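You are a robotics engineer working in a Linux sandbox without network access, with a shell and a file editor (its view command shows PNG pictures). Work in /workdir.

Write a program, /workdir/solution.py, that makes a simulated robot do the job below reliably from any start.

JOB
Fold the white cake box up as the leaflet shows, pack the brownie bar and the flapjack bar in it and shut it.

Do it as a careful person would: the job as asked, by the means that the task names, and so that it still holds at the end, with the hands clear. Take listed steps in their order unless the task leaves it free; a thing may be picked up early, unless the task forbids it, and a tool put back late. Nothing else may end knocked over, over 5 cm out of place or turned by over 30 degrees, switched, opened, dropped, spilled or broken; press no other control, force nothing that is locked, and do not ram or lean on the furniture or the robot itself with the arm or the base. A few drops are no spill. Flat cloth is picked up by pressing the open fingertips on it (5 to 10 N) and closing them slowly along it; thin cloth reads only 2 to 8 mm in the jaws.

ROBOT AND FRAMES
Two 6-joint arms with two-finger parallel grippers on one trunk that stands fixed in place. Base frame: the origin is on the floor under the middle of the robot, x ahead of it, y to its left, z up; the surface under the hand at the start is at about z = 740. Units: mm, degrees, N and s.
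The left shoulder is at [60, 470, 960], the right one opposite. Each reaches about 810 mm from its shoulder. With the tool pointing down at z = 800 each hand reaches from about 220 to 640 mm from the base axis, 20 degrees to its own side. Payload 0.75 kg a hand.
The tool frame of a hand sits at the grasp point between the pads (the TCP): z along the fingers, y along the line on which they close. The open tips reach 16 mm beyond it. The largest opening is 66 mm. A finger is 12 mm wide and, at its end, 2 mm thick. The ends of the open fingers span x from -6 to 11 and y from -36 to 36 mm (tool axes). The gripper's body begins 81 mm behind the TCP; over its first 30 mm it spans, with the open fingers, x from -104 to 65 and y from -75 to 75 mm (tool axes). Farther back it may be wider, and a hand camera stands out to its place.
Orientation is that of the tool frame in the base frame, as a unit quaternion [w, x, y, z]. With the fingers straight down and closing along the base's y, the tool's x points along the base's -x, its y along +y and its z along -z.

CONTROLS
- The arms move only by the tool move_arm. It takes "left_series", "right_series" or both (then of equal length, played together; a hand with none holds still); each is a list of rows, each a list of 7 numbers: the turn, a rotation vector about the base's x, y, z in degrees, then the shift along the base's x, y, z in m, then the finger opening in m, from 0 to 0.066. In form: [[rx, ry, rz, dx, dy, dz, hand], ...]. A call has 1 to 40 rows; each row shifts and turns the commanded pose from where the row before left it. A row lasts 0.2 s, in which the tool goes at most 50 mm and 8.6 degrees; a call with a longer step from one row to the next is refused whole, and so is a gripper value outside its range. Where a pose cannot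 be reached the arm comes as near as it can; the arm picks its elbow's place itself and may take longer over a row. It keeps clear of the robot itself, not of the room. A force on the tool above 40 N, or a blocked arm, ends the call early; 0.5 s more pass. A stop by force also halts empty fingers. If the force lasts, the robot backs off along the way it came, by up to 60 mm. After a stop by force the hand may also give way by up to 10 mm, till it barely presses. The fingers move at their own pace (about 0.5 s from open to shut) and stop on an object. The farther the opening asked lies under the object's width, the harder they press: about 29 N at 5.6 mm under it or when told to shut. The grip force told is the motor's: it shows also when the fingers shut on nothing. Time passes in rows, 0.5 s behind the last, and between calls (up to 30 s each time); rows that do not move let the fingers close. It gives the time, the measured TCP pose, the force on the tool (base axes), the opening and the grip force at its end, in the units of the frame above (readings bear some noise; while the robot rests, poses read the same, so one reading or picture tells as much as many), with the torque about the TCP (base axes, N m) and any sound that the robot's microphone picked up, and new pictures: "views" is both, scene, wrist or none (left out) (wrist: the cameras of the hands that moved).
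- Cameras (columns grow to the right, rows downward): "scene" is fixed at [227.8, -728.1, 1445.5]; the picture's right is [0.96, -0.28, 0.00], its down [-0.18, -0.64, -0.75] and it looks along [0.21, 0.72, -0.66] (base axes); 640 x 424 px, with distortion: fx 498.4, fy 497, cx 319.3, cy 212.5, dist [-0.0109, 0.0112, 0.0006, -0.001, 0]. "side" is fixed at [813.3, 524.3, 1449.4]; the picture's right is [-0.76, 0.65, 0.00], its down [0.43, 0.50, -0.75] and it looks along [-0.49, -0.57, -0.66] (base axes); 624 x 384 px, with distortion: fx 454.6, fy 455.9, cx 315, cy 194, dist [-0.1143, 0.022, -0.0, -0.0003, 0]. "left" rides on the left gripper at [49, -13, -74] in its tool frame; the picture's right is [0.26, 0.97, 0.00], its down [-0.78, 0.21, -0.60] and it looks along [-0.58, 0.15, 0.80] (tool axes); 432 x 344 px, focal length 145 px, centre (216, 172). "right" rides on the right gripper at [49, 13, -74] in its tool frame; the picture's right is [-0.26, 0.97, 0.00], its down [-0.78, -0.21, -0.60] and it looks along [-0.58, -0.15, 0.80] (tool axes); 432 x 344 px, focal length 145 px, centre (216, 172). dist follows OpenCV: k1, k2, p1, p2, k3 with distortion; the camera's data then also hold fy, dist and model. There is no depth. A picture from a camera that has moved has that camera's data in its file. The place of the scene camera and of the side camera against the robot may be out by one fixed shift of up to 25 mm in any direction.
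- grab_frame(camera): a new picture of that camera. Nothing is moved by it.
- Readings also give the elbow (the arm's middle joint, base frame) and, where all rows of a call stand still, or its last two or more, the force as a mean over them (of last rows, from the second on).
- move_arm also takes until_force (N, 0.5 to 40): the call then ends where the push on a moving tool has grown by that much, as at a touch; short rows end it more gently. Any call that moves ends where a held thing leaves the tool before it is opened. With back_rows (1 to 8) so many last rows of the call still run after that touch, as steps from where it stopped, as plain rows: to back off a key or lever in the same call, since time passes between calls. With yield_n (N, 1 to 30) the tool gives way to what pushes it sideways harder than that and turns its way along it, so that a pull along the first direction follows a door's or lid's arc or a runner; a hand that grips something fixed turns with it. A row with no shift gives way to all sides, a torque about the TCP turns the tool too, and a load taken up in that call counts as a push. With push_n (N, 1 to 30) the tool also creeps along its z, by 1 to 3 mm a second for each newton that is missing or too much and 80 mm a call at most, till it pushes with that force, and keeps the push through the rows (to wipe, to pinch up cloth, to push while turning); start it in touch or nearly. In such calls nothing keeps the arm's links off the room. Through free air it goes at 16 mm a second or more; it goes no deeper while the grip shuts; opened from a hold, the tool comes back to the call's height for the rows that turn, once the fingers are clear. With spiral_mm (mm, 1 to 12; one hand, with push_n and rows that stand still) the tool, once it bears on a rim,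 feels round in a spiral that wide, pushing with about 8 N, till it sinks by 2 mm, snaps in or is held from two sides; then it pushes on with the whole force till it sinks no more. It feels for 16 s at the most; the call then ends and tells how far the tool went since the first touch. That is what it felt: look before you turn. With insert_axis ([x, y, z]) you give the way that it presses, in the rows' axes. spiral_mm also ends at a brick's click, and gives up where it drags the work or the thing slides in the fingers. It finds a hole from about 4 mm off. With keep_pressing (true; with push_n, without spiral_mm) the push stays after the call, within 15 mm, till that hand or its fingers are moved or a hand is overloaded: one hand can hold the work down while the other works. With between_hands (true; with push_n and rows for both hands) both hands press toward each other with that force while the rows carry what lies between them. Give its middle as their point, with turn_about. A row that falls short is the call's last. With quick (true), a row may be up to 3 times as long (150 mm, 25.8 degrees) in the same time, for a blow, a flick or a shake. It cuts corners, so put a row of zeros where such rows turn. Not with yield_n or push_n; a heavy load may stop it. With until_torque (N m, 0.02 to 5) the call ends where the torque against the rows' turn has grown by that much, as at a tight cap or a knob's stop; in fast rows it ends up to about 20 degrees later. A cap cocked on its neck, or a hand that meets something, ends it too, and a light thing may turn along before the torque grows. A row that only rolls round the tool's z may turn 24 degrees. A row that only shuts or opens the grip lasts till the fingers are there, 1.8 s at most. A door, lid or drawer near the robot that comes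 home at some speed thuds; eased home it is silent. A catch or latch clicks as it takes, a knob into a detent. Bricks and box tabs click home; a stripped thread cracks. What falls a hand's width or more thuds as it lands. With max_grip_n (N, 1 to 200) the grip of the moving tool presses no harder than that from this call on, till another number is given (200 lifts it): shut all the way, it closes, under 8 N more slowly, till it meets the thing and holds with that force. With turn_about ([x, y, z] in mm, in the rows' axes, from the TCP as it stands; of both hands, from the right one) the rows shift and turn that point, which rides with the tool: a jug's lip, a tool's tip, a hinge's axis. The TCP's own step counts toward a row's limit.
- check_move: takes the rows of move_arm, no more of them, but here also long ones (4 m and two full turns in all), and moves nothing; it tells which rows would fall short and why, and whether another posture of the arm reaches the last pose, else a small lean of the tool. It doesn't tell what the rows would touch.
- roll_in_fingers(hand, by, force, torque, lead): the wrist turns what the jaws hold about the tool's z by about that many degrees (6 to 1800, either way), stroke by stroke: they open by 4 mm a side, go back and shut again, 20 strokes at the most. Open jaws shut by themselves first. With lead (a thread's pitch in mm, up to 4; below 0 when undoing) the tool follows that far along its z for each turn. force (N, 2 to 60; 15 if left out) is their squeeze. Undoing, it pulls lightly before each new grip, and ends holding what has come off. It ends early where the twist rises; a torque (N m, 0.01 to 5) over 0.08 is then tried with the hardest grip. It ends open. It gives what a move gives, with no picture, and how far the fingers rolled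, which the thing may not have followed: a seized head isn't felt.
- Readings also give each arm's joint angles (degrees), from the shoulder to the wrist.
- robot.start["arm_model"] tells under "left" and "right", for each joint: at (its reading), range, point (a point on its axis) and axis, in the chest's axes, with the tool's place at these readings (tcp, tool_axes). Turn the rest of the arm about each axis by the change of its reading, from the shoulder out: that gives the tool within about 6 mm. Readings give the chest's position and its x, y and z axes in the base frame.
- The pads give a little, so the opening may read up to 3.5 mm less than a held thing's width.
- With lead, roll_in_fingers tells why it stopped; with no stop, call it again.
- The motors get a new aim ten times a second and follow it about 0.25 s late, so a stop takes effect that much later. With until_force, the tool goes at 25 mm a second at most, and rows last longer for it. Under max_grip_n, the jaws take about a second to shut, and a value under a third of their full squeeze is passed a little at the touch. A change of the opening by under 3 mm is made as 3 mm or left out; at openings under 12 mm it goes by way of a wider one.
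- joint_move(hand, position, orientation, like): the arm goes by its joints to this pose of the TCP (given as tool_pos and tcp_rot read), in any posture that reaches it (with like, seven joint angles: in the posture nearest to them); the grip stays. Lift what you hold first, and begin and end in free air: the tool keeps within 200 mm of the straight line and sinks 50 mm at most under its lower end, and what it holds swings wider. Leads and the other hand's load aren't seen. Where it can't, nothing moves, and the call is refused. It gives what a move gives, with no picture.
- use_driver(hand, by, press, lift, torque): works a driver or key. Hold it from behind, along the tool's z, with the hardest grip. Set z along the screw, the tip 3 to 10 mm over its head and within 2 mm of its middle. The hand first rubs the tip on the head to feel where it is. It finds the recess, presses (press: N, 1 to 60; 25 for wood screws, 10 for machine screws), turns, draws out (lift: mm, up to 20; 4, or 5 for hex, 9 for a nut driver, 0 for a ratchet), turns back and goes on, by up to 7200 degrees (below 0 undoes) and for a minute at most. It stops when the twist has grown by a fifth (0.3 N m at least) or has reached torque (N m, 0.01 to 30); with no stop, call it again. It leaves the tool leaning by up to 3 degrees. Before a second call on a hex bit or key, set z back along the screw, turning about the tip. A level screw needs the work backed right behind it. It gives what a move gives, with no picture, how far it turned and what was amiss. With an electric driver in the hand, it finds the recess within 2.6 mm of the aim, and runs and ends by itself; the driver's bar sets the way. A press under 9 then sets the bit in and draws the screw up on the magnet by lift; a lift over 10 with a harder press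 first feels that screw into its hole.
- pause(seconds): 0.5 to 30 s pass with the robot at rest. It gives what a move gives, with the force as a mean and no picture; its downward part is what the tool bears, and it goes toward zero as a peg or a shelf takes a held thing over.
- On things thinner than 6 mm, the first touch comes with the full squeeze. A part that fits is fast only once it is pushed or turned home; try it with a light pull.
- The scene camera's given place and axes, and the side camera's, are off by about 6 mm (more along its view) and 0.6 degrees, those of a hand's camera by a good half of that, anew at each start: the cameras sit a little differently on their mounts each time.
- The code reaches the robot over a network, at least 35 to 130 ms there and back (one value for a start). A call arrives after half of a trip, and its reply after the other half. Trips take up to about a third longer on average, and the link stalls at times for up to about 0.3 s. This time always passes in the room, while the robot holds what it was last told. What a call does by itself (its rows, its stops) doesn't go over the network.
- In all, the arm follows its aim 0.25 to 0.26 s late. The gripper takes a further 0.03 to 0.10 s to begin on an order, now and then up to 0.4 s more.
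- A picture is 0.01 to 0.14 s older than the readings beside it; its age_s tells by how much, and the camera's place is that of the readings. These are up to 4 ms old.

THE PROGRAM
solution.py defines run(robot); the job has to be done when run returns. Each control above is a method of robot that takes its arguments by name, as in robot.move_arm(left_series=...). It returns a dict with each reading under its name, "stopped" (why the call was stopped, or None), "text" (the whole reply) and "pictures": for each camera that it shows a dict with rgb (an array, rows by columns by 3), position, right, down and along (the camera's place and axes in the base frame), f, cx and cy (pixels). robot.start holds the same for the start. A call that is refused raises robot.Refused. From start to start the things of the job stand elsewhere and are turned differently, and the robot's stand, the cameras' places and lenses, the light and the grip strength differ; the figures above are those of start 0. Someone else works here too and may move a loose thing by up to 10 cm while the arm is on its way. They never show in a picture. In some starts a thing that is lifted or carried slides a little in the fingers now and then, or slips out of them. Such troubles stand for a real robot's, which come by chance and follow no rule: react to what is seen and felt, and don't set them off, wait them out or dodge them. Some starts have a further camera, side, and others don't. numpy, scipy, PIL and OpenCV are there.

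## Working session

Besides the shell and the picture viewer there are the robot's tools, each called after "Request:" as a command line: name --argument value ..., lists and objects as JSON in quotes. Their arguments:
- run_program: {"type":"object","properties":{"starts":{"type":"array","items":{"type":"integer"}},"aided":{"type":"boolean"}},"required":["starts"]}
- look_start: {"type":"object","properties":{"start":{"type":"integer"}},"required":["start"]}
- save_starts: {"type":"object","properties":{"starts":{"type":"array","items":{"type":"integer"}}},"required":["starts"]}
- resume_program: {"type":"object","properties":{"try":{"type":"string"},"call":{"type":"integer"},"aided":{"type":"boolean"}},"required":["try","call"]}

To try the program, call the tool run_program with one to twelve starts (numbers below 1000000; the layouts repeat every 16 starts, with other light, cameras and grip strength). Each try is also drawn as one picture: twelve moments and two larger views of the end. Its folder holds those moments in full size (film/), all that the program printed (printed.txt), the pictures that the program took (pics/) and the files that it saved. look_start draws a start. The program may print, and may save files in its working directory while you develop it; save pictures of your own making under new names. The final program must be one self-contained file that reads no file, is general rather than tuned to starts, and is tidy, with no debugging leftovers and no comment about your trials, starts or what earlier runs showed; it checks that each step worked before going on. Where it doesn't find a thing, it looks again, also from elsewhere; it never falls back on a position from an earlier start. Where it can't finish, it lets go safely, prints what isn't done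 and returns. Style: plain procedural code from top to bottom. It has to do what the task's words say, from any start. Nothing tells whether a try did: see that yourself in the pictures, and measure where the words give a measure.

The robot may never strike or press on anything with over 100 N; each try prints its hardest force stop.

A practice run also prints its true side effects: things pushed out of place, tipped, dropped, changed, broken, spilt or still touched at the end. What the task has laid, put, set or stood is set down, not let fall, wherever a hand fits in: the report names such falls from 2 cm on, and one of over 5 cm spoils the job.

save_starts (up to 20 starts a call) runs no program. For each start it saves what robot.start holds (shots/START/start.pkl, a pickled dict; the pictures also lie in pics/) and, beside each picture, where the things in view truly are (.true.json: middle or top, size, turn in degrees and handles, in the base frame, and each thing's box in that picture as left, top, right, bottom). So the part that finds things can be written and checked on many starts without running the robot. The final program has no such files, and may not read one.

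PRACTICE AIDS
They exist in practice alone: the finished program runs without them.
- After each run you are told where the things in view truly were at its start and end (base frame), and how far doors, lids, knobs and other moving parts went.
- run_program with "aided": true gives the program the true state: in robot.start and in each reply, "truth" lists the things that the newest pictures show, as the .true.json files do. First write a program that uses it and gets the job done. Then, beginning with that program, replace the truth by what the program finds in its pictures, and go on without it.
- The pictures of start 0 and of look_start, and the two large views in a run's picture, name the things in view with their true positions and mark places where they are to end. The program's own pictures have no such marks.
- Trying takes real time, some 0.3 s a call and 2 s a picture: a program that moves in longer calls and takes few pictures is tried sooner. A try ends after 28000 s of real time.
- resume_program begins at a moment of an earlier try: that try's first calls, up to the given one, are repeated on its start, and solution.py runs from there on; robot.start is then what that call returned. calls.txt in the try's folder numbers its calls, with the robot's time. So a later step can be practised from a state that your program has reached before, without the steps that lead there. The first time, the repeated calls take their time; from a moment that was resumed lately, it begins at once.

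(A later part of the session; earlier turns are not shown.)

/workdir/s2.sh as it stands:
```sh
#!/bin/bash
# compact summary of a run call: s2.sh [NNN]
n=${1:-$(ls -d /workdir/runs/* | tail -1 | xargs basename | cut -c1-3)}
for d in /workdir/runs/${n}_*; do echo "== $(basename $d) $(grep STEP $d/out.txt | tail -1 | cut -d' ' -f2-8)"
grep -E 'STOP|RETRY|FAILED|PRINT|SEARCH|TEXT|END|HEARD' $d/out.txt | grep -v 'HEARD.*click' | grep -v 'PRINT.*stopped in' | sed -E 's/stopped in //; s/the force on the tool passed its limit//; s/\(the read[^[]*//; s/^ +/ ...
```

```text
truly, at the start (base frame, mm): white cake box middle [448.0, -91.0, 741.0], turned -178.0 degrees; brownie bar middle [321.0, 173.0, 749.0], turned -9.0 degrees; white cake box inside top [448.0, -93.0, 743.0], turned -178.0 degrees; flapjack bar middle [585.0, 151.0, 749.0], turned -30.0 degrees; white cake box right side middle [340.0, -95.0, 741.0], turned to -0.0 degrees (shut 90.0, open 0.0); white cake box right back ear middle [344.0, -208.0, 741.0], turned to 0.0 degrees (shut 90.0, open 0.0); white cake box right front ear middle [336.0, 17.0, 741.0], turned to -0.0 degrees (shut 90.0, open 0.0); white cake box inner wall middle [442.0, 81.0, 741.0], turned to -0.0 degrees (shut 90.0, open 0.0); white cake box back wall middle [452.0, -205.0, 741.0], turned to -0.0 degrees (shut 90.0, open 0.0); white cake box wall top middle [443.0, 52.0, 741.0], turned to -0.0 degrees (shut 90.0, open 0.0); white cake box front wall middle [444.0, 22.0, 741.0], turned to -0.0 degrees (shut 90.0, open 0.0); white cake box right lid wing middle [359.0, -319.0, 741.0], turned to 0.0 degrees (shut 90.0, open 0.0); white cake box lid middle [456.0, -313.0, 741.0], turned to 0.0 degrees (shut 90.0, open 0.0); white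 cake box left side middle [556.0, -88.0, 741.0], turned to -0.0 degrees (shut 90.0, open 0.0); white cake box left back ear middle [560.0, -200.0, 741.0], turned to 0.0 degrees (shut 90.0, open 0.0); white cake box left front ear middle [552.0, 25.0, 741.0], turned to -0.0 degrees (shut 90.0, open 0.0)
truly, at the end (base frame, mm): white cake box middle [382.0, 106.0, 741.0], turned -180.0 degrees; brownie bar middle [381.0, 128.0, 752.0], turned 90.0 degrees; white cake box inside top [382.0, 104.0, 743.0], turned -180.0 degrees; flapjack bar middle [384.0, 67.0, 752.0], turned 90.0 degrees; white cake box wall top middle [381.0, 189.0, 795.0], turned to 79.6 degrees (shut 90.0, open 0.0); white cake box right front ear middle [330.0, 189.0, 767.0], turned to 89.6 degrees (shut 90.0, open 0.0); white cake box front wall middle [381.0, 193.0, 768.0], turned to 89.6 degrees (shut 90.0, open 0.0); white cake box lid flap middle [381.0, 181.0, 777.0], turned to 88.7 degrees (shut 90.0, open 0.0); white cake box inner wall middle [381.0, 186.0, 770.0], turned to 99.5 degrees (shut 90.0, open 0.0); white cake box left front ear middle [433.0, 190.0, 767.0], turned to 89.6 degrees (shut 90.0, open 0.0); white cake box lid middle [382.0, 99.0, 797.0], turned to 90.8 degrees (shut 90.0, open 0.0); white cake box right lid wing middle [307.0, 102.0, 776.0], turned to 95.3 degrees (shut 90.0, open 0.0); white cake box right side middle [301.0, 106.0, 768.0], turned to 91.4 degrees (shut 90.0, open 0.0); white cake box left lid wing middle [456.0, 103.0, 776.0], turned to 97.4 degrees (shut 90.0, open 0.0); white cake box left side middle [463.0, 106.0, 768.0], turned to 91.4 degrees (shut 90.0, open 0.0); white cake box right back ear middle [331.0, 23.0, 767.0], turned to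 91.7 degrees (shut 90.0, open 0.0)
truly, parts that move: white cake box right side turns from 90 (shut) to 0 (open) degrees: -0 at the start, -0 to 158.6 on the way, 91.4 at the end; white cake box right back ear turns from 90 (shut) to 0 (open) degrees: 0 at the start, -70.8 to 156.6 on the way, 91.7 at the end; white cake box right front ear turns from 90 (shut) to 0 (open) degrees: -0 at the start, -70.8 to 148.6 on the way, 89.6 at the end; white cake box inner wall turns from 90 (shut) to 0 (open) degrees: -0 at the start, -0 to 134.5 on the way, 99.5 at the end; white cake box back wall turns from 90 (shut) to 0 (open) degrees: -0 at the start, -1.8 to 90.5 on the way, 87.6 at the end; white cake box wall top turns from 90 (shut) to 0 (open) degrees: -0 at the start, -0 to 84.2 on the way, 79.6 at the end; white cake box front wall turns from 90 (shut) to 0 (open) degrees: -0 at the start, -0.1 to 90.6 on the way, 89.6 at the end; white cake box right lid wing turns from 90 (shut) to 0 (open) degrees: 0 at the start, 0 to 160.2 on the way, 95.3 at the end

start 160: the program ran to its end; ended at 1426 s after 766 calls; force stops 0; side effects: none; picture: runs/127_start160/film.png
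truly, at the start (base frame, mm): white cake box middle [415.0, -59.0, 741.0], turned -161.0 degrees; brownie bar middle [340.0, 301.0, 749.0], turned -92.0 degrees; white cake box inside top [415.0, -60.0, 743.0], turned -161.0 degrees; flapjack bar middle [527.0, 154.0, 749.0], turned -102.0 degrees; white cake box right side middle [312.0, -94.0, 741.0], turned to -0.0 degrees (shut 90.0, open 0.0); white cake box right front ear middle [276.0, 13.0, 741.0], turned to -0.0 degrees (shut 90.0, open 0.0); white cake box inner wall middle [358.0, 105.0, 741.0], turned to -0.0 degrees (shut 90.0, open 0.0); white cake box right back ear middle [349.0, -200.0, 741.0], turned to 0.0 degrees (shut 90.0, open 0.0); white cake box front wall middle [378.0, 49.0, 741.0], turned to -0.0 degrees (shut 90.0, open 0.0); white cake box wall top middle [368.0, 77.0, 741.0], turned to -0.0 degrees (shut 90.0, open 0.0); white cake box left front ear middle [480.0, 83.0, 741.0], turned to -0.0 degrees (shut 90.0, open 0.0); white cake box back wall middle [452.0, -166.0, 741.0], turned to -0.0 degrees (shut 90.0, open 0.0); white cake box left side middle [517.0, -23.0, 741.0], turned to -0.0 degrees (shut 90.0, open 0.0); white cake box right lid wing middle [396.0, -303.0, 741.0], turned to 0.0 degrees (shut 90.0, open 0.0); white cake box left back ear middle [553.0, -130.0, 741.0], turned to 0.0 degrees (shut 90.0, open 0.0); white cake box lid middle [487.0, -268.0, 741.0], turned to 0.0 degrees (shut 90.0, open 0.0)
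truly, at the end (base frame, mm): white cake box middle [394.0, 107.0, 741.0], turned 178.0 degrees; brownie bar middle [393.0, 127.0, 752.0], turned -91.0 degrees; white cake box inside top [394.0, 105.0, 743.0], turned 178.0 degrees; flapjack bar middle [393.0, 66.0, 752.0], turned -91.0 degrees; white cake box wall top middle [396.0, 191.0, 795.0], turned to 83.8 degrees (shut 90.0, open 0.0); white cake box right front ear middle [344.0, 192.0, 768.0], turned to 89.6 degrees (shut 90.0, open 0.0); white cake box front wall middle [396.0, 194.0, 768.0], turned to 89.6 degrees (shut 90.0, open 0.0); white cake box inner wall middle [396.0, 187.0, 769.0], turned to 96.6 degrees (shut 90.0, open 0.0); white cake box lid flap middle [396.0, 183.0, 774.0], turned to 86.5 degrees (shut 90.0, open 0.0); white cake box left front ear middle [448.0, 189.0, 768.0], turned to 89.6 degrees (shut 90.0, open 0.0); white cake box lid middle [393.0, 100.0, 795.0], turned to 92.0 degrees (shut 90.0, open 0.0); white cake box right lid wing middle [317.0, 106.0, 774.0], turned to 91.3 degrees (shut 90.0, open 0.0); white cake box right side middle [312.0, 109.0, 768.0], turned to 89.2 degrees (shut 90.0, open 0.0); white cake box left lid wing middle [469.0, 101.0, 774.0], turned to 94.3 degrees (shut 90.0, open 0.0); white cake box left side middle [475.0, 105.0, 768.0], turned to 89.2 degrees (shut 90.0, open 0.0); white cake box right back ear middle [339.0, 25.0, 768.0], turned to 89.6 degrees (shut 90.0, open 0.0)
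truly, parts that move: white cake box right side turns from 90 (shut) to 0 (open) degrees: -0 at the start, -0 to 147.7 on the way, 89.2 at the end; white cake box right front ear turns from 90 (shut) to 0 (open) degrees: -0 at the start, -31.8 to 148.3 on the way, 89.6 at the end; white cake box inner wall turns from 90 (shut) to 0 (open) degrees: -0 at the start, -0 to 125.1 on the way, 96.6 at the end; white cake box right back ear turns from 90 (shut) to 0 (open) degrees: 0 at the start, -31.7 to 156.5 on the way, 89.6 at the end; white cake box front wall turns from 90 (shut) to 0 (open) degrees: -0 at the start, -0.1 to 90.6 on the way, 89.6 at the end; white cake box wall top turns from 90 (shut) to 0 (open) degrees: -0 at the start, -0.1 to 87.7 on the way, 83.8 at the end; white cake box left front ear turns from 90 (shut) to 0 (open) degrees: -0 at the start, -32.3 to 151.8 on the way, 89.6 at the end; white cake box back wall turns from 90 (shut) to 0 (open) degrees: -0 at the start, -0.7 to 90.6 on the way, 87.6 at the end

start 161: the program ran to its end; ended at 1184 s after 613 calls; force stops 0; side effects: none; picture: runs/127_start161/film.png
truly, at the start (base frame, mm): white cake box middle [371.0, -75.0, 741.0], turned -154.0 degrees; brownie bar middle [486.0, 333.0, 749.0], turned 47.0 degrees; white cake box inside top [372.0, -77.0, 743.0], turned -154.0 degrees; flapjack bar middle [413.0, 185.0, 749.0], turned 79.0 degrees; white cake box right side middle [274.0, -122.0, 741.0], turned to -0.0 degrees (shut 90.0, open 0.0); white cake box front wall middle [322.0, 27.0, 741.0], turned to -0.0 degrees (shut 90.0, open 0.0); white cake box back wall middle [420.0, -177.0, 741.0], turned to -0.0 degrees (shut 90.0, open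 0.0); white cake box right front ear middle [225.0, -21.0, 741.0], turned to -0.0 degrees (shut 90.0, open 0.0); white cake box right back ear middle [323.0, -224.0, 741.0], turned to 0.0 degrees (shut 90.0, open 0.0); white cake box left side middle [468.0, -28.0, 741.0], turned to -0.0 degrees (shut 90.0, open 0.0); white cake box wall top middle [309.0, 53.0, 741.0], turned to -0.0 degrees (shut 90.0, open 0.0); white cake box inner wall middle [296.0, 80.0, 741.0], turned to -0.0 degrees (shut 90.0, open 0.0); white cake box left front ear middle [419.0, 73.0, 741.0], turned to -0.0 degrees (shut 90.0, open 0.0); white cake box left back ear middle [517.0, -130.0, 741.0], turned to 0.0 degrees (shut 90.0, open 0.0); white cake box lid middle [467.0, -275.0, 741.0], turned to 0.0 degrees (shut 90.0, open 0.0); white cake box right lid wing middle [381.0, -320.0, 741.0], turned to 0.0 degrees (shut 90.0, open 0.0)
truly, at the end (base frame, mm): white cake box middle [395.0, 111.0, 741.0], turned 180.0 degrees; brownie bar middle [394.0, 131.0, 752.0], turned 90.0 degrees; white cake box inside top [395.0, 110.0, 743.0], turned 180.0 degrees; flapjack bar middle [395.0, 74.0, 752.0], turned 90.0 degrees; white cake box wall top middle [395.0, 195.0, 794.0], turned to 93.0 degrees (shut 90.0, open 0.0); white cake box right front ear middle [343.0, 195.0, 768.0], turned to 89.6 degrees (shut 90.0, open 0.0); white cake box front wall middle [395.0, 198.0, 768.0], turned to 89.5 degrees (shut 90.0, open 0.0); white cake box lid flap middle [395.0, 187.0, 774.0], turned to 88.1 degrees (shut 90.0, open 0.0); white cake box inner wall middle [395.0, 191.0, 768.0], turned to 86.2 degrees (shut 90.0, open 0.0); white cake box left front ear middle [447.0, 194.0, 768.0],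 turned to 89.6 degrees (shut 90.0, open 0.0); white cake box lid middle [395.0, 104.0, 795.0], turned to 91.6 degrees (shut 90.0, open 0.0); white cake box right lid wing middle [319.0, 108.0, 775.0], turned to 93.9 degrees (shut 90.0, open 0.0); white cake box right side middle [313.0, 112.0, 768.0], turned to 89.9 degrees (shut 90.0, open 0.0); white cake box left lid wing middle [471.0, 108.0, 775.0], turned to 91.4 degrees (shut 90.0, open 0.0); white cake box left side middle [476.0, 111.0, 768.0], turned to 89.7 degrees (shut 90.0, open 0.0); white cake box right back ear middle [342.0, 30.0, 768.0], turned to 92.4 degrees (shut 90.0, open 0.0)
truly, parts that move: white cake box right side turns from 90 (shut) to 0 (open) degrees: -0 at the start, -0 to 158.4 on the way, 89.9 at the end; white cake box front wall turns from 90 (shut) to 0 (open) degrees: -0 at the start, -0.1 to 90.5 on the way, 89.5 at the end; white cake box back wall turns from 90 (shut) to 0 (open) degrees: -0 at the start, -0.9 to 90.6 on the way, 87.9 at the end; white cake box right front ear turns from 90 (shut) to 0 (open) degrees: -0 at the start, -70.2 to 148.1 on the way, 89.6 at the end; white cake box right back ear turns from 90 (shut) to 0 (open) degrees: 0 at the start, -70.2 to 158.4 on the way, 92.4 at the end; white cake box left side turns from 90 (shut) to 0 (open) degrees: -0 at the start, -0 to 157.9 on the way, 89.7 at the end; white cake box wall top turns from 90 (shut) to 0 (open) degrees: -0 at the start, -0 to 94.4 on the way, 93 at the end; white cake box inner wall turns from 90 (shut) to 0 (open) degrees: -0 at the start, -0 to 116.7 on the way, 86.2 at the end

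start 162: the program ran to its end; ended at 1184 s after 628 calls; force stops 0; side effects: none; picture: runs/127_start162/film.png
truly, at the start (base frame, mm): white cake box middle [419.0, -128.0, 741.0], turned -157.0 degrees; brownie bar middle [305.0, 115.0, 749.0], turned -108.0 degrees; white cake box inside top [419.0, -130.0, 743.0], turned -157.0 degrees; flapjack bar middle [523.0, 226.0, 749.0], turned -178.0 degrees; white cake box right side middle [319.0, -171.0, 741.0], turned to -0.0 degrees (shut 90.0, open 0.0); white cake box right back ear middle [364.0, -274.0, 741.0], turned to 0.0 degrees (shut 90.0, open 0.0); white cake box back wall middle [463.0, -232.0, 741.0], turned to -0.0 degrees (shut 90.0, open 0.0); white cake box inner wall middle [351.0, 30.0, 741.0], turned to -0.0 degrees (shut 90.0, open 0.0); white cake box wall top middle [362.0, 3.0, 741.0], turned to -0.0 degrees (shut 90.0, open 0.0); white cake box right front ear middle [275.0, -67.0, 741.0], turned to -0.0 degrees (shut 90.0, open 0.0); white cake box front wall middle [374.0, -24.0, 741.0], turned to -0.0 degrees (shut 90.0, open 0.0); white cake box right lid wing middle [417.0, -373.0, 741.0], turned to 0.0 degrees (shut 90.0, open 0.0); white cake box left side middle [518.0, -86.0, 741.0], turned to -0.0 degrees (shut 90.0, open 0.0); white cake box lid middle [506.0, -332.0, 741.0], turned to 0.0 degrees (shut 90.0, open 0.0); white cake box left back ear middle [562.0, -189.0, 741.0], turned to 0.0 degrees (shut 90.0, open 0.0); white cake box left front ear middle [474.0, 18.0, 741.0], turned to -0.0 degrees (shut 90.0, open 0.0)
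truly, at the end (base frame, mm): white cake box middle [387.0, 120.0, 741.0], turned 179.0 degrees; brownie bar middle [380.0, 143.0, 752.0], turned -91.0 degrees; white cake box inside top [386.0, 118.0, 743.0], turned 179.0 degrees; flapjack bar middle [385.0, 79.0, 752.0], turned -90.0 degrees; white cake box wall top middle [387.0, 204.0, 794.0], turned to 91.0 degrees (shut 90.0, open 0.0); white cake box right front ear middle [335.0, 204.0, 768.0], turned to 89.6 degrees (shut 90.0, open 0.0); white cake box front wall middle [387.0, 207.0, 768.0], turned to 89.5 degrees (shut 90.0, open 0.0); white cake box lid flap middle [387.0, 195.0, 775.0], turned to 88.3 degrees (shut 90.0, open 0.0); white cake box inner wall middle [387.0, 200.0, 768.0], turned to 88.3 degrees (shut 90.0, open 0.0); white cake box left front ear middle [439.0, 203.0, 768.0], turned to 89.6 degrees (shut 90.0, open 0.0); white cake box lid middle [386.0, 113.0, 796.0], turned to 91.4 degrees (shut 90.0, open 0.0); white cake box right lid wing middle [311.0, 117.0, 775.0], turned to 94.3 degrees (shut 90.0, open 0.0); white cake box right side middle [305.0, 121.0, 768.0], turned to 90.0 degrees (shut 90.0, open 0.0); white cake box left lid wing middle [461.0, 116.0, 775.0], turned to 96.2 degrees (shut 90.0, open 0.0); white cake box left side middle [468.0, 119.0, 768.0], turned to 89.9 degrees (shut 90.0, open 0.0); white cake box back wall middle [386.0, 32.0, 768.0], turned to 87.8 degrees (shut 90.0, open 0.0)
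truly, parts that move: white cake box right side turns from 90 (shut) to 0 (open) degrees: -0 at the start, -0 to 157.3 on the way, 90 at the end; white cake box right back ear turns from 90 (shut) to 0 (open) degrees: 0 at the start, -66.6 to 158 on the way, 91.7 at the end; white cake box back wall turns from 90 (shut) to 0 (open) degrees: -0 at the start, -0.4 to 90.6 on the way, 87.8 at the end; white cake box inner wall turns from 90 (shut) to 0 (open) degrees: -0 at the start, -0 to 110.5 on the way, 88.3 at the end; white cake box wall top turns from 90 (shut) to 0 (open) degrees: -0 at the start, -0.1 to 96.6 on the way, 91 at the end; white cake box right front ear turns from 90 (shut) to 0 (open) degrees: -0 at the start, -66.6 to 149.7 on the way, 89.6 at the end; white cake box front wall turns from 90 (shut) to 0 (open) degrees: -0 at the start, -0.1 to 90.6 on the way, 89.5 at the end; white cake box right lid wing turns from 90 (shut) to 0 (open) degrees: 0 at the start, 0 to 158.7 on the way, 94.3 at the end
```

```bash
cd /workdir; ./s2.sh
```

```text
== 127_start151 29 shut ok call 614 t=1148 cpu=2
RETRY bring_blank 1
STOP 378 lift_flap:1072>bear:270 row 4 (right hand): the held thing left the tool; the commanded pose is now the meas [-5. -0. -0.] [-5. -3.  2.]
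SEARCH [389.4  98.4  -0.1] -> [393.4  98.4   1.1]
RETRY lift_flap RW 1
END RS=90 LS=91 RFE=90 LFE=90 RBE=90 LBE=94 FW=90 WT=90 IW=90 BW=41 LID=93 RW=93 LW=96 LF=85 [-1. 18. 12.] [  0. -43.  12.]
== 127_start152 29 shut ok call 816 t=1559 cpu=2
STOP 298 roll_front:1208>brush:257 row 2 (left hand): the held thing left the tool; the commanded pose is now the measu [0. 0. 1.] [0. 1. 3.]
STOP 300 roll_front:1208>brush:257 row 2 (left hand): the held thing left the tool; the commanded pose is now the measu [ 0. -2.  1.] [ 2.  1. -1.]
RETRY roll_front 1
RETRY roll_front 2
RETRY roll_front 3
RETRY roll_front 4
END RS=91 LS=91 RFE=90 LFE=90 RBE=93 LBE=93 FW=90 WT=88 IW=91 BW=88 LID=92 RW=94 LW=98 LF=88 [-1. 23. 12.] [ -1. -41.  12.]
== 127_start153 29 shut ok call 632 t=1202 cpu=2
RETRY bring_blank 1
STOP 398 lift_flap:1072>bear:270 row 3 (right hand): the held thing left the tool; the commanded pose is now the meas [-5. -1. -2.] [-1. -1.  2.]
SEARCH [392.  102.7   1.4] -> [388.   98.7  -1. ]
RETRY lift_flap LW 1
END RS=90 LS=90 RFE=90 LFE=90 RBE=93 LBE=93 FW=90 WT=89 IW=90 BW=41 LID=92 RW=92 LW=93 LF=87 [ 3. 19. 12.] [  2. -44.  12.]
== 127_start154 29 shut ok call 600 t=1206 cpu=2
STOP 266 lift_flap:1074 row 2 (right hand):  at 40 N [ 5. -6.  2.] [-5. -2.  1.]
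SEARCH [391.3 -10.8  -0.3] -> [395.3 -14.8   0.9]
RETRY lift_flap IW 1
END RS=91 LS=90 RFE=90 LFE=90 RBE=90 LBE=94 FW=90 WT=88 IW=92 BW=42 LID=92 RW=94 LW=92 LF=86 [ 4. 22. 12.] [  1. -43.  12.]
== 127_start155 29 shut FAILED call 1212 t=2119 cpu=21
RETRY bring_blank 1
STOP 124 lift_flap:1072>bear:270 row 4 (right hand): the held thing left the tool; the commanded pose is now the meas [-3. -1.  0.] [-5. -4.  1.]
SEARCH [394.4 -97.5  -1.8] -> [402.4 -97.5  -1.8]
RETRY lift_flap RS 1
STOP 335 roll_front:1208>brush:257 row 2 (left hand): the held thing left the tool; the commanded pose is now the measu [-3.  2.  2.] [-0. -1.  3.]
STOP 339 roll_front:1208>brush:257 row 2 (left hand): the held thing left the tool; the commanded pose is now the measu [ 5. -5.  1.] [-2. -2. -0.]
RETRY roll_front 1
STOP 407 roll_front:1208>brush:257 row 2 (left hand): the held thing left the tool; the commanded pose is now the measu [-2.  1.  0.] [-1.  1.  1.]
TEXT 427 ["right hand out of reach, approached as far as the arm can: row 5 (row 5: the arm would meet the robot's body; short by 8.0 mm and 1.0 degre
PRINT Cut short: a row was out of reach
SEARCH [382.  -20.7  -0.3] -> [422.  -20.7  -1.5]
RETRY roll_front 2
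TEXT 493 ["right hand out of reach, approached as far as the arm can: row 5 (row 5: the arm would meet the robot's body; short by 5.0 mm and 1.0 degre
PRINT Cut short: a row was out of reach
SEARCH [382.7  -9.1   1.1] -> [398.7  -5.1   1.1]
RETRY roll_front 3
RETRY roll_front 4
RETRY roll_front 5
STOP 657 roll_front:1208>brush:257 row 2 (left hand): the held thing left the tool; the commanded pose is now the measu [ 4. -5.  0.] [-0.  0. -0.]
TEXT 674 ["right hand out of reach, approached as far as the arm can: row 7 (row 7: the arm would meet the robot's body; short by 7.0 mm and 1.0 degre
PRINT Cut short: a row was out of reach
SEARCH [386.2 -15.1   3.6] -> [426.2 -15.1   2.4]
RETRY roll_front 6
PRINT Cut short: the box isn't where it was
SEARCH [356.9 168.9   0.7] -> [264.9 304.9  -8.9]
PRINT Cut short: the box isn't where it was
SEARCH [354.6 191.1   0.5] -> [270.6 303.1  -1.9]
PRINT Cut short: the box isn't where it was
SEARCH [355.1 208.7   0.5] -> [359.1 292.7   5.3]
STOP 1047 place_box:1314>shift_box:1288>take_front:1281 row 6 (left hand):  at 62 N [-3.  3.  9.] [-2. -1. -0.]
SEARCH [353.7 306.6   1.3] -> [317.7 454.6 -11.9]
STOP 1066 place_box:1314>shift_box:1288>take_front:1281 row 5 (left hand):  at 62 N [-2.  2.  6.] [-1. -1.  1.]
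SEARCH [352.3 300.9   1. ] -> [316.3 436.9 -12.2]
STOP 1085 place_box:1314>shift_box:1288>take_front:1281 row 6 (left hand):  at 49 N [-3.  1.  6.] [-3. -1. -1.]
SEARCH [353.7 295.5   1.1] -> [317.7 443.5 -14.5]
STOP 1104 place_box:1314>shift_box:1288>take_front:1281 row 6 (left hand):  at 56 N [-3.  3.  2.] [-1. -1. -1.]
SEARCH [354.2 289.3   1.1] -> [318.2 437.3 -14.5]
STOP 1123 place_box:1314>shift_box:1288>take_front:1281 row 6 (left hand):  at 53 N [2. 0. 5.] [-2. -1. -1.]
SEARCH [355.4 282.4   0.9] -> [211.4 306.4  32.1]
STOP 1142 place_box:1314>shift_box:1288>take_front:1281 row 6 (left hand):  at 56 N [-1.  1.  4.] [-2. -0.  0.]
SEARCH [355.7 275.3   0.8] -> [359.7 263.3   2. ]
STOP 1162 place_box:1314>shift_box:1288>take_front:1281 row 6 (left hand):  at 50 N [-3.  1.  4.] [-1.  0.  0.]
SEARCH [359.2 264.8   0.6] -> [259.2 416.8   4.2]
STOP 1181 place_box:1314>shift_box:1288>take_front:1281 row 6 (left hand):  at 51 N [-0. -1.  4.] [-2. -1.  1.]
SEARCH [365.3 255.4   0. ] -> [373.3 243.4   0. ]
STOP 1202 place_box:1314>shift_box:1288>take_front:1281 row 6 (left hand):  at 44 N [-3.  1. 16.] [-1. -1. -0.]
SEARCH [372.8 245.8   0. ] -> [380.8 233.8  -1.2]
STEP 29 shut FAILED call 1212 t=2119 cpu=21 peak 23 l shut:1463>tuck_flap:1449 | FW=44
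END RS=91 LS=91 RFE=88 LFE=88 RBE=88 LBE=88 FW=44 WT=49 IW=70 BW=44 LID=49 RW=96 LW=96 LF=70 [-7.  6. 12.] [  1. -41.  12.]
== 127_start156 29 shut ok call 713 t=1341 cpu=2
RETRY bring_blank 1
RETRY lift_flap RS 1
STOP 336 roll_front:1208>brush:257 row 2 (left hand): the held thing left the tool; the commanded pose is now the measu [-2.  2. -0.] [-0.  0.  0.]
RETRY roll_front 1
STOP 472 lift_flap:1072>bear:270 row 4 (right hand): the held thing left the tool; the commanded pose is now the meas [2. 0. 0.] [-5. -4.  0.]
SEARCH [392.5 100.2   0. ] -> [392.5 100.2   1.2]
RETRY lift_flap RW 1
END RS=90 LS=89 RFE=90 LFE=90 RBE=92 LBE=95 FW=90 WT=86 IW=94 BW=41 LID=92 RW=94 LW=92 LF=88 [ 1. 25. 12.] [  1. -36.  12.]
== 127_start157 29 shut ok call 646 t=1219 cpu=2
RETRY bring_blank 1
RETRY lift_flap LS 1
STOP 342 roll_front:1208>brush:257 row 2 (left hand): the held thing left the tool; the commanded pose is now the measu [ 5. -3.  3.] [-0. -2.  5.]
STOP 399 lift_flap:1072>bear:270 row 4 (right hand): the held thing left the tool; the commanded pose is now the meas [ 0. -1.  1.] [-3. -3.  2.]
SEARCH [391.4  98.8   0.2] -> [391.4  94.8   1.4]
RETRY lift_flap RW 1
END RS=90 LS=89 RFE=90 LFE=90 RBE=90 LBE=94 FW=90 WT=84 IW=96 BW=41 LID=92 RW=92 LW=94 LF=86 [ 1. 19. 12.] [  1. -43.  12.]
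== 127_start158 29 shut ok call 625 t=1192 cpu=2
RETRY bring_blank 1
RETRY lift_flap RW 1
STOP 385 lift_flap:1072>bear:270 row 4 (right hand): the held thing left the tool; the commanded pose is now the meas [2. 0. 1.] [ 0. -0.  0.]
SEARCH [390.6 100.3   0.4] -> [394.6 100.3   1.6]
RETRY lift_flap RW 2
END RS=90 LS=89 RFE=90 LFE=90 RBE=92 LBE=90 FW=90 WT=85 IW=94 BW=88 LID=91 RW=93 LW=92 LF=88 [ 1. 19. 12.] [  1. -40.  12.]
== 127_start159 29 shut ok call 977 t=1822 cpu=2
STOP 301 roll_front:1208>brush:257 row 2 (left hand): the held thing left the tool; the commanded pose is now the measu [-2.  3.  1.] [1. 1. 1.]
RETRY roll_front 1
RETRY roll_front 2
RETRY roll_front 3
RETRY roll_front 4
RETRY roll_front 5
RETRY roll_front 6
END RS=91 LS=91 RFE=90 LFE=90 RBE=92 LBE=92 FW=90 WT=80 IW=100 BW=41 LID=91 RW=95 LW=97 LF=89 [-1. 22. 12.] [  2. -39.  12.]
== 127_start160 29 shut ok call 766 t=1425 cpu=2
RETRY bring_blank 1
PRINT Cut short: the inner wall doesn't lie against the front wall
SEARCH [387.1 -10.4   0.2] -> [383.1 -22.4   0.2]
RETRY roll_front 1
TEXT 404 ["right hand out of reach, approached as far as the arm can: row 7 (row 7: the arm would meet the robot's body; short by 8.0 mm and 1.0 degre
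PRINT Cut short: a row was out of reach
SEARCH [383.  -20.4  -0.1] -> [423.   -4.4  -1.3]
RETRY roll_front 2
END RS=89 LS=89 RFE=90 LFE=90 RBE=90 LBE=94 FW=90 WT=84 IW=97 BW=42 LID=92 RW=91 LW=94 LF=86 [-2. 20. 12.] [  0. -41.  12.]
== 127_start161 29 shut ok call 613 t=1183 cpu=2
RETRY bring_blank 1
STOP 301 roll_front:1208>brush:257 row 2 (left hand): the held thing left the tool; the commanded pose is now the measu [-4.  3. -1.] [-4. -3.  3.]
RETRY lift_flap RW 1
END RS=90 LS=90 RFE=90 LFE=90 RBE=92 LBE=93 FW=90 WT=93 IW=86 BW=42 LID=92 RW=94 LW=91 LF=88 [-1. 20. 12.] [  0. -37.  12.]
== 127_start162 29 shut ok call 628 t=1184 cpu=2
RETRY bring_blank 1
STOP 383 lift_flap:1072>bear:270 row 4 (right hand): the held thing left the tool; the commanded pose is now the meas [2. 1. 1.] [ 4.  5. -0.]
SEARCH [394.7 104.8   2.4] -> [394.7 100.8   1.2]
RETRY lift_flap LW 1
STOP 420 lift_flap:1072>bear:270 row 4 (right hand): the held thing left the tool; the commanded pose is now the meas [-1. -1. -1.] [-4. -7.  1.]
SEARCH [391.4 102.9  -1. ] -> [391.4 106.9   0.2]
RETRY lift_flap LF 1
END RS=90 LS=90 RFE=90 LFE=90 RBE=92 LBE=92 FW=90 WT=91 IW=88 BW=88 LID=91 RW=94 LW=96 LF=88 [-7. 23. 12.] [ -1. -41.  12.]
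```

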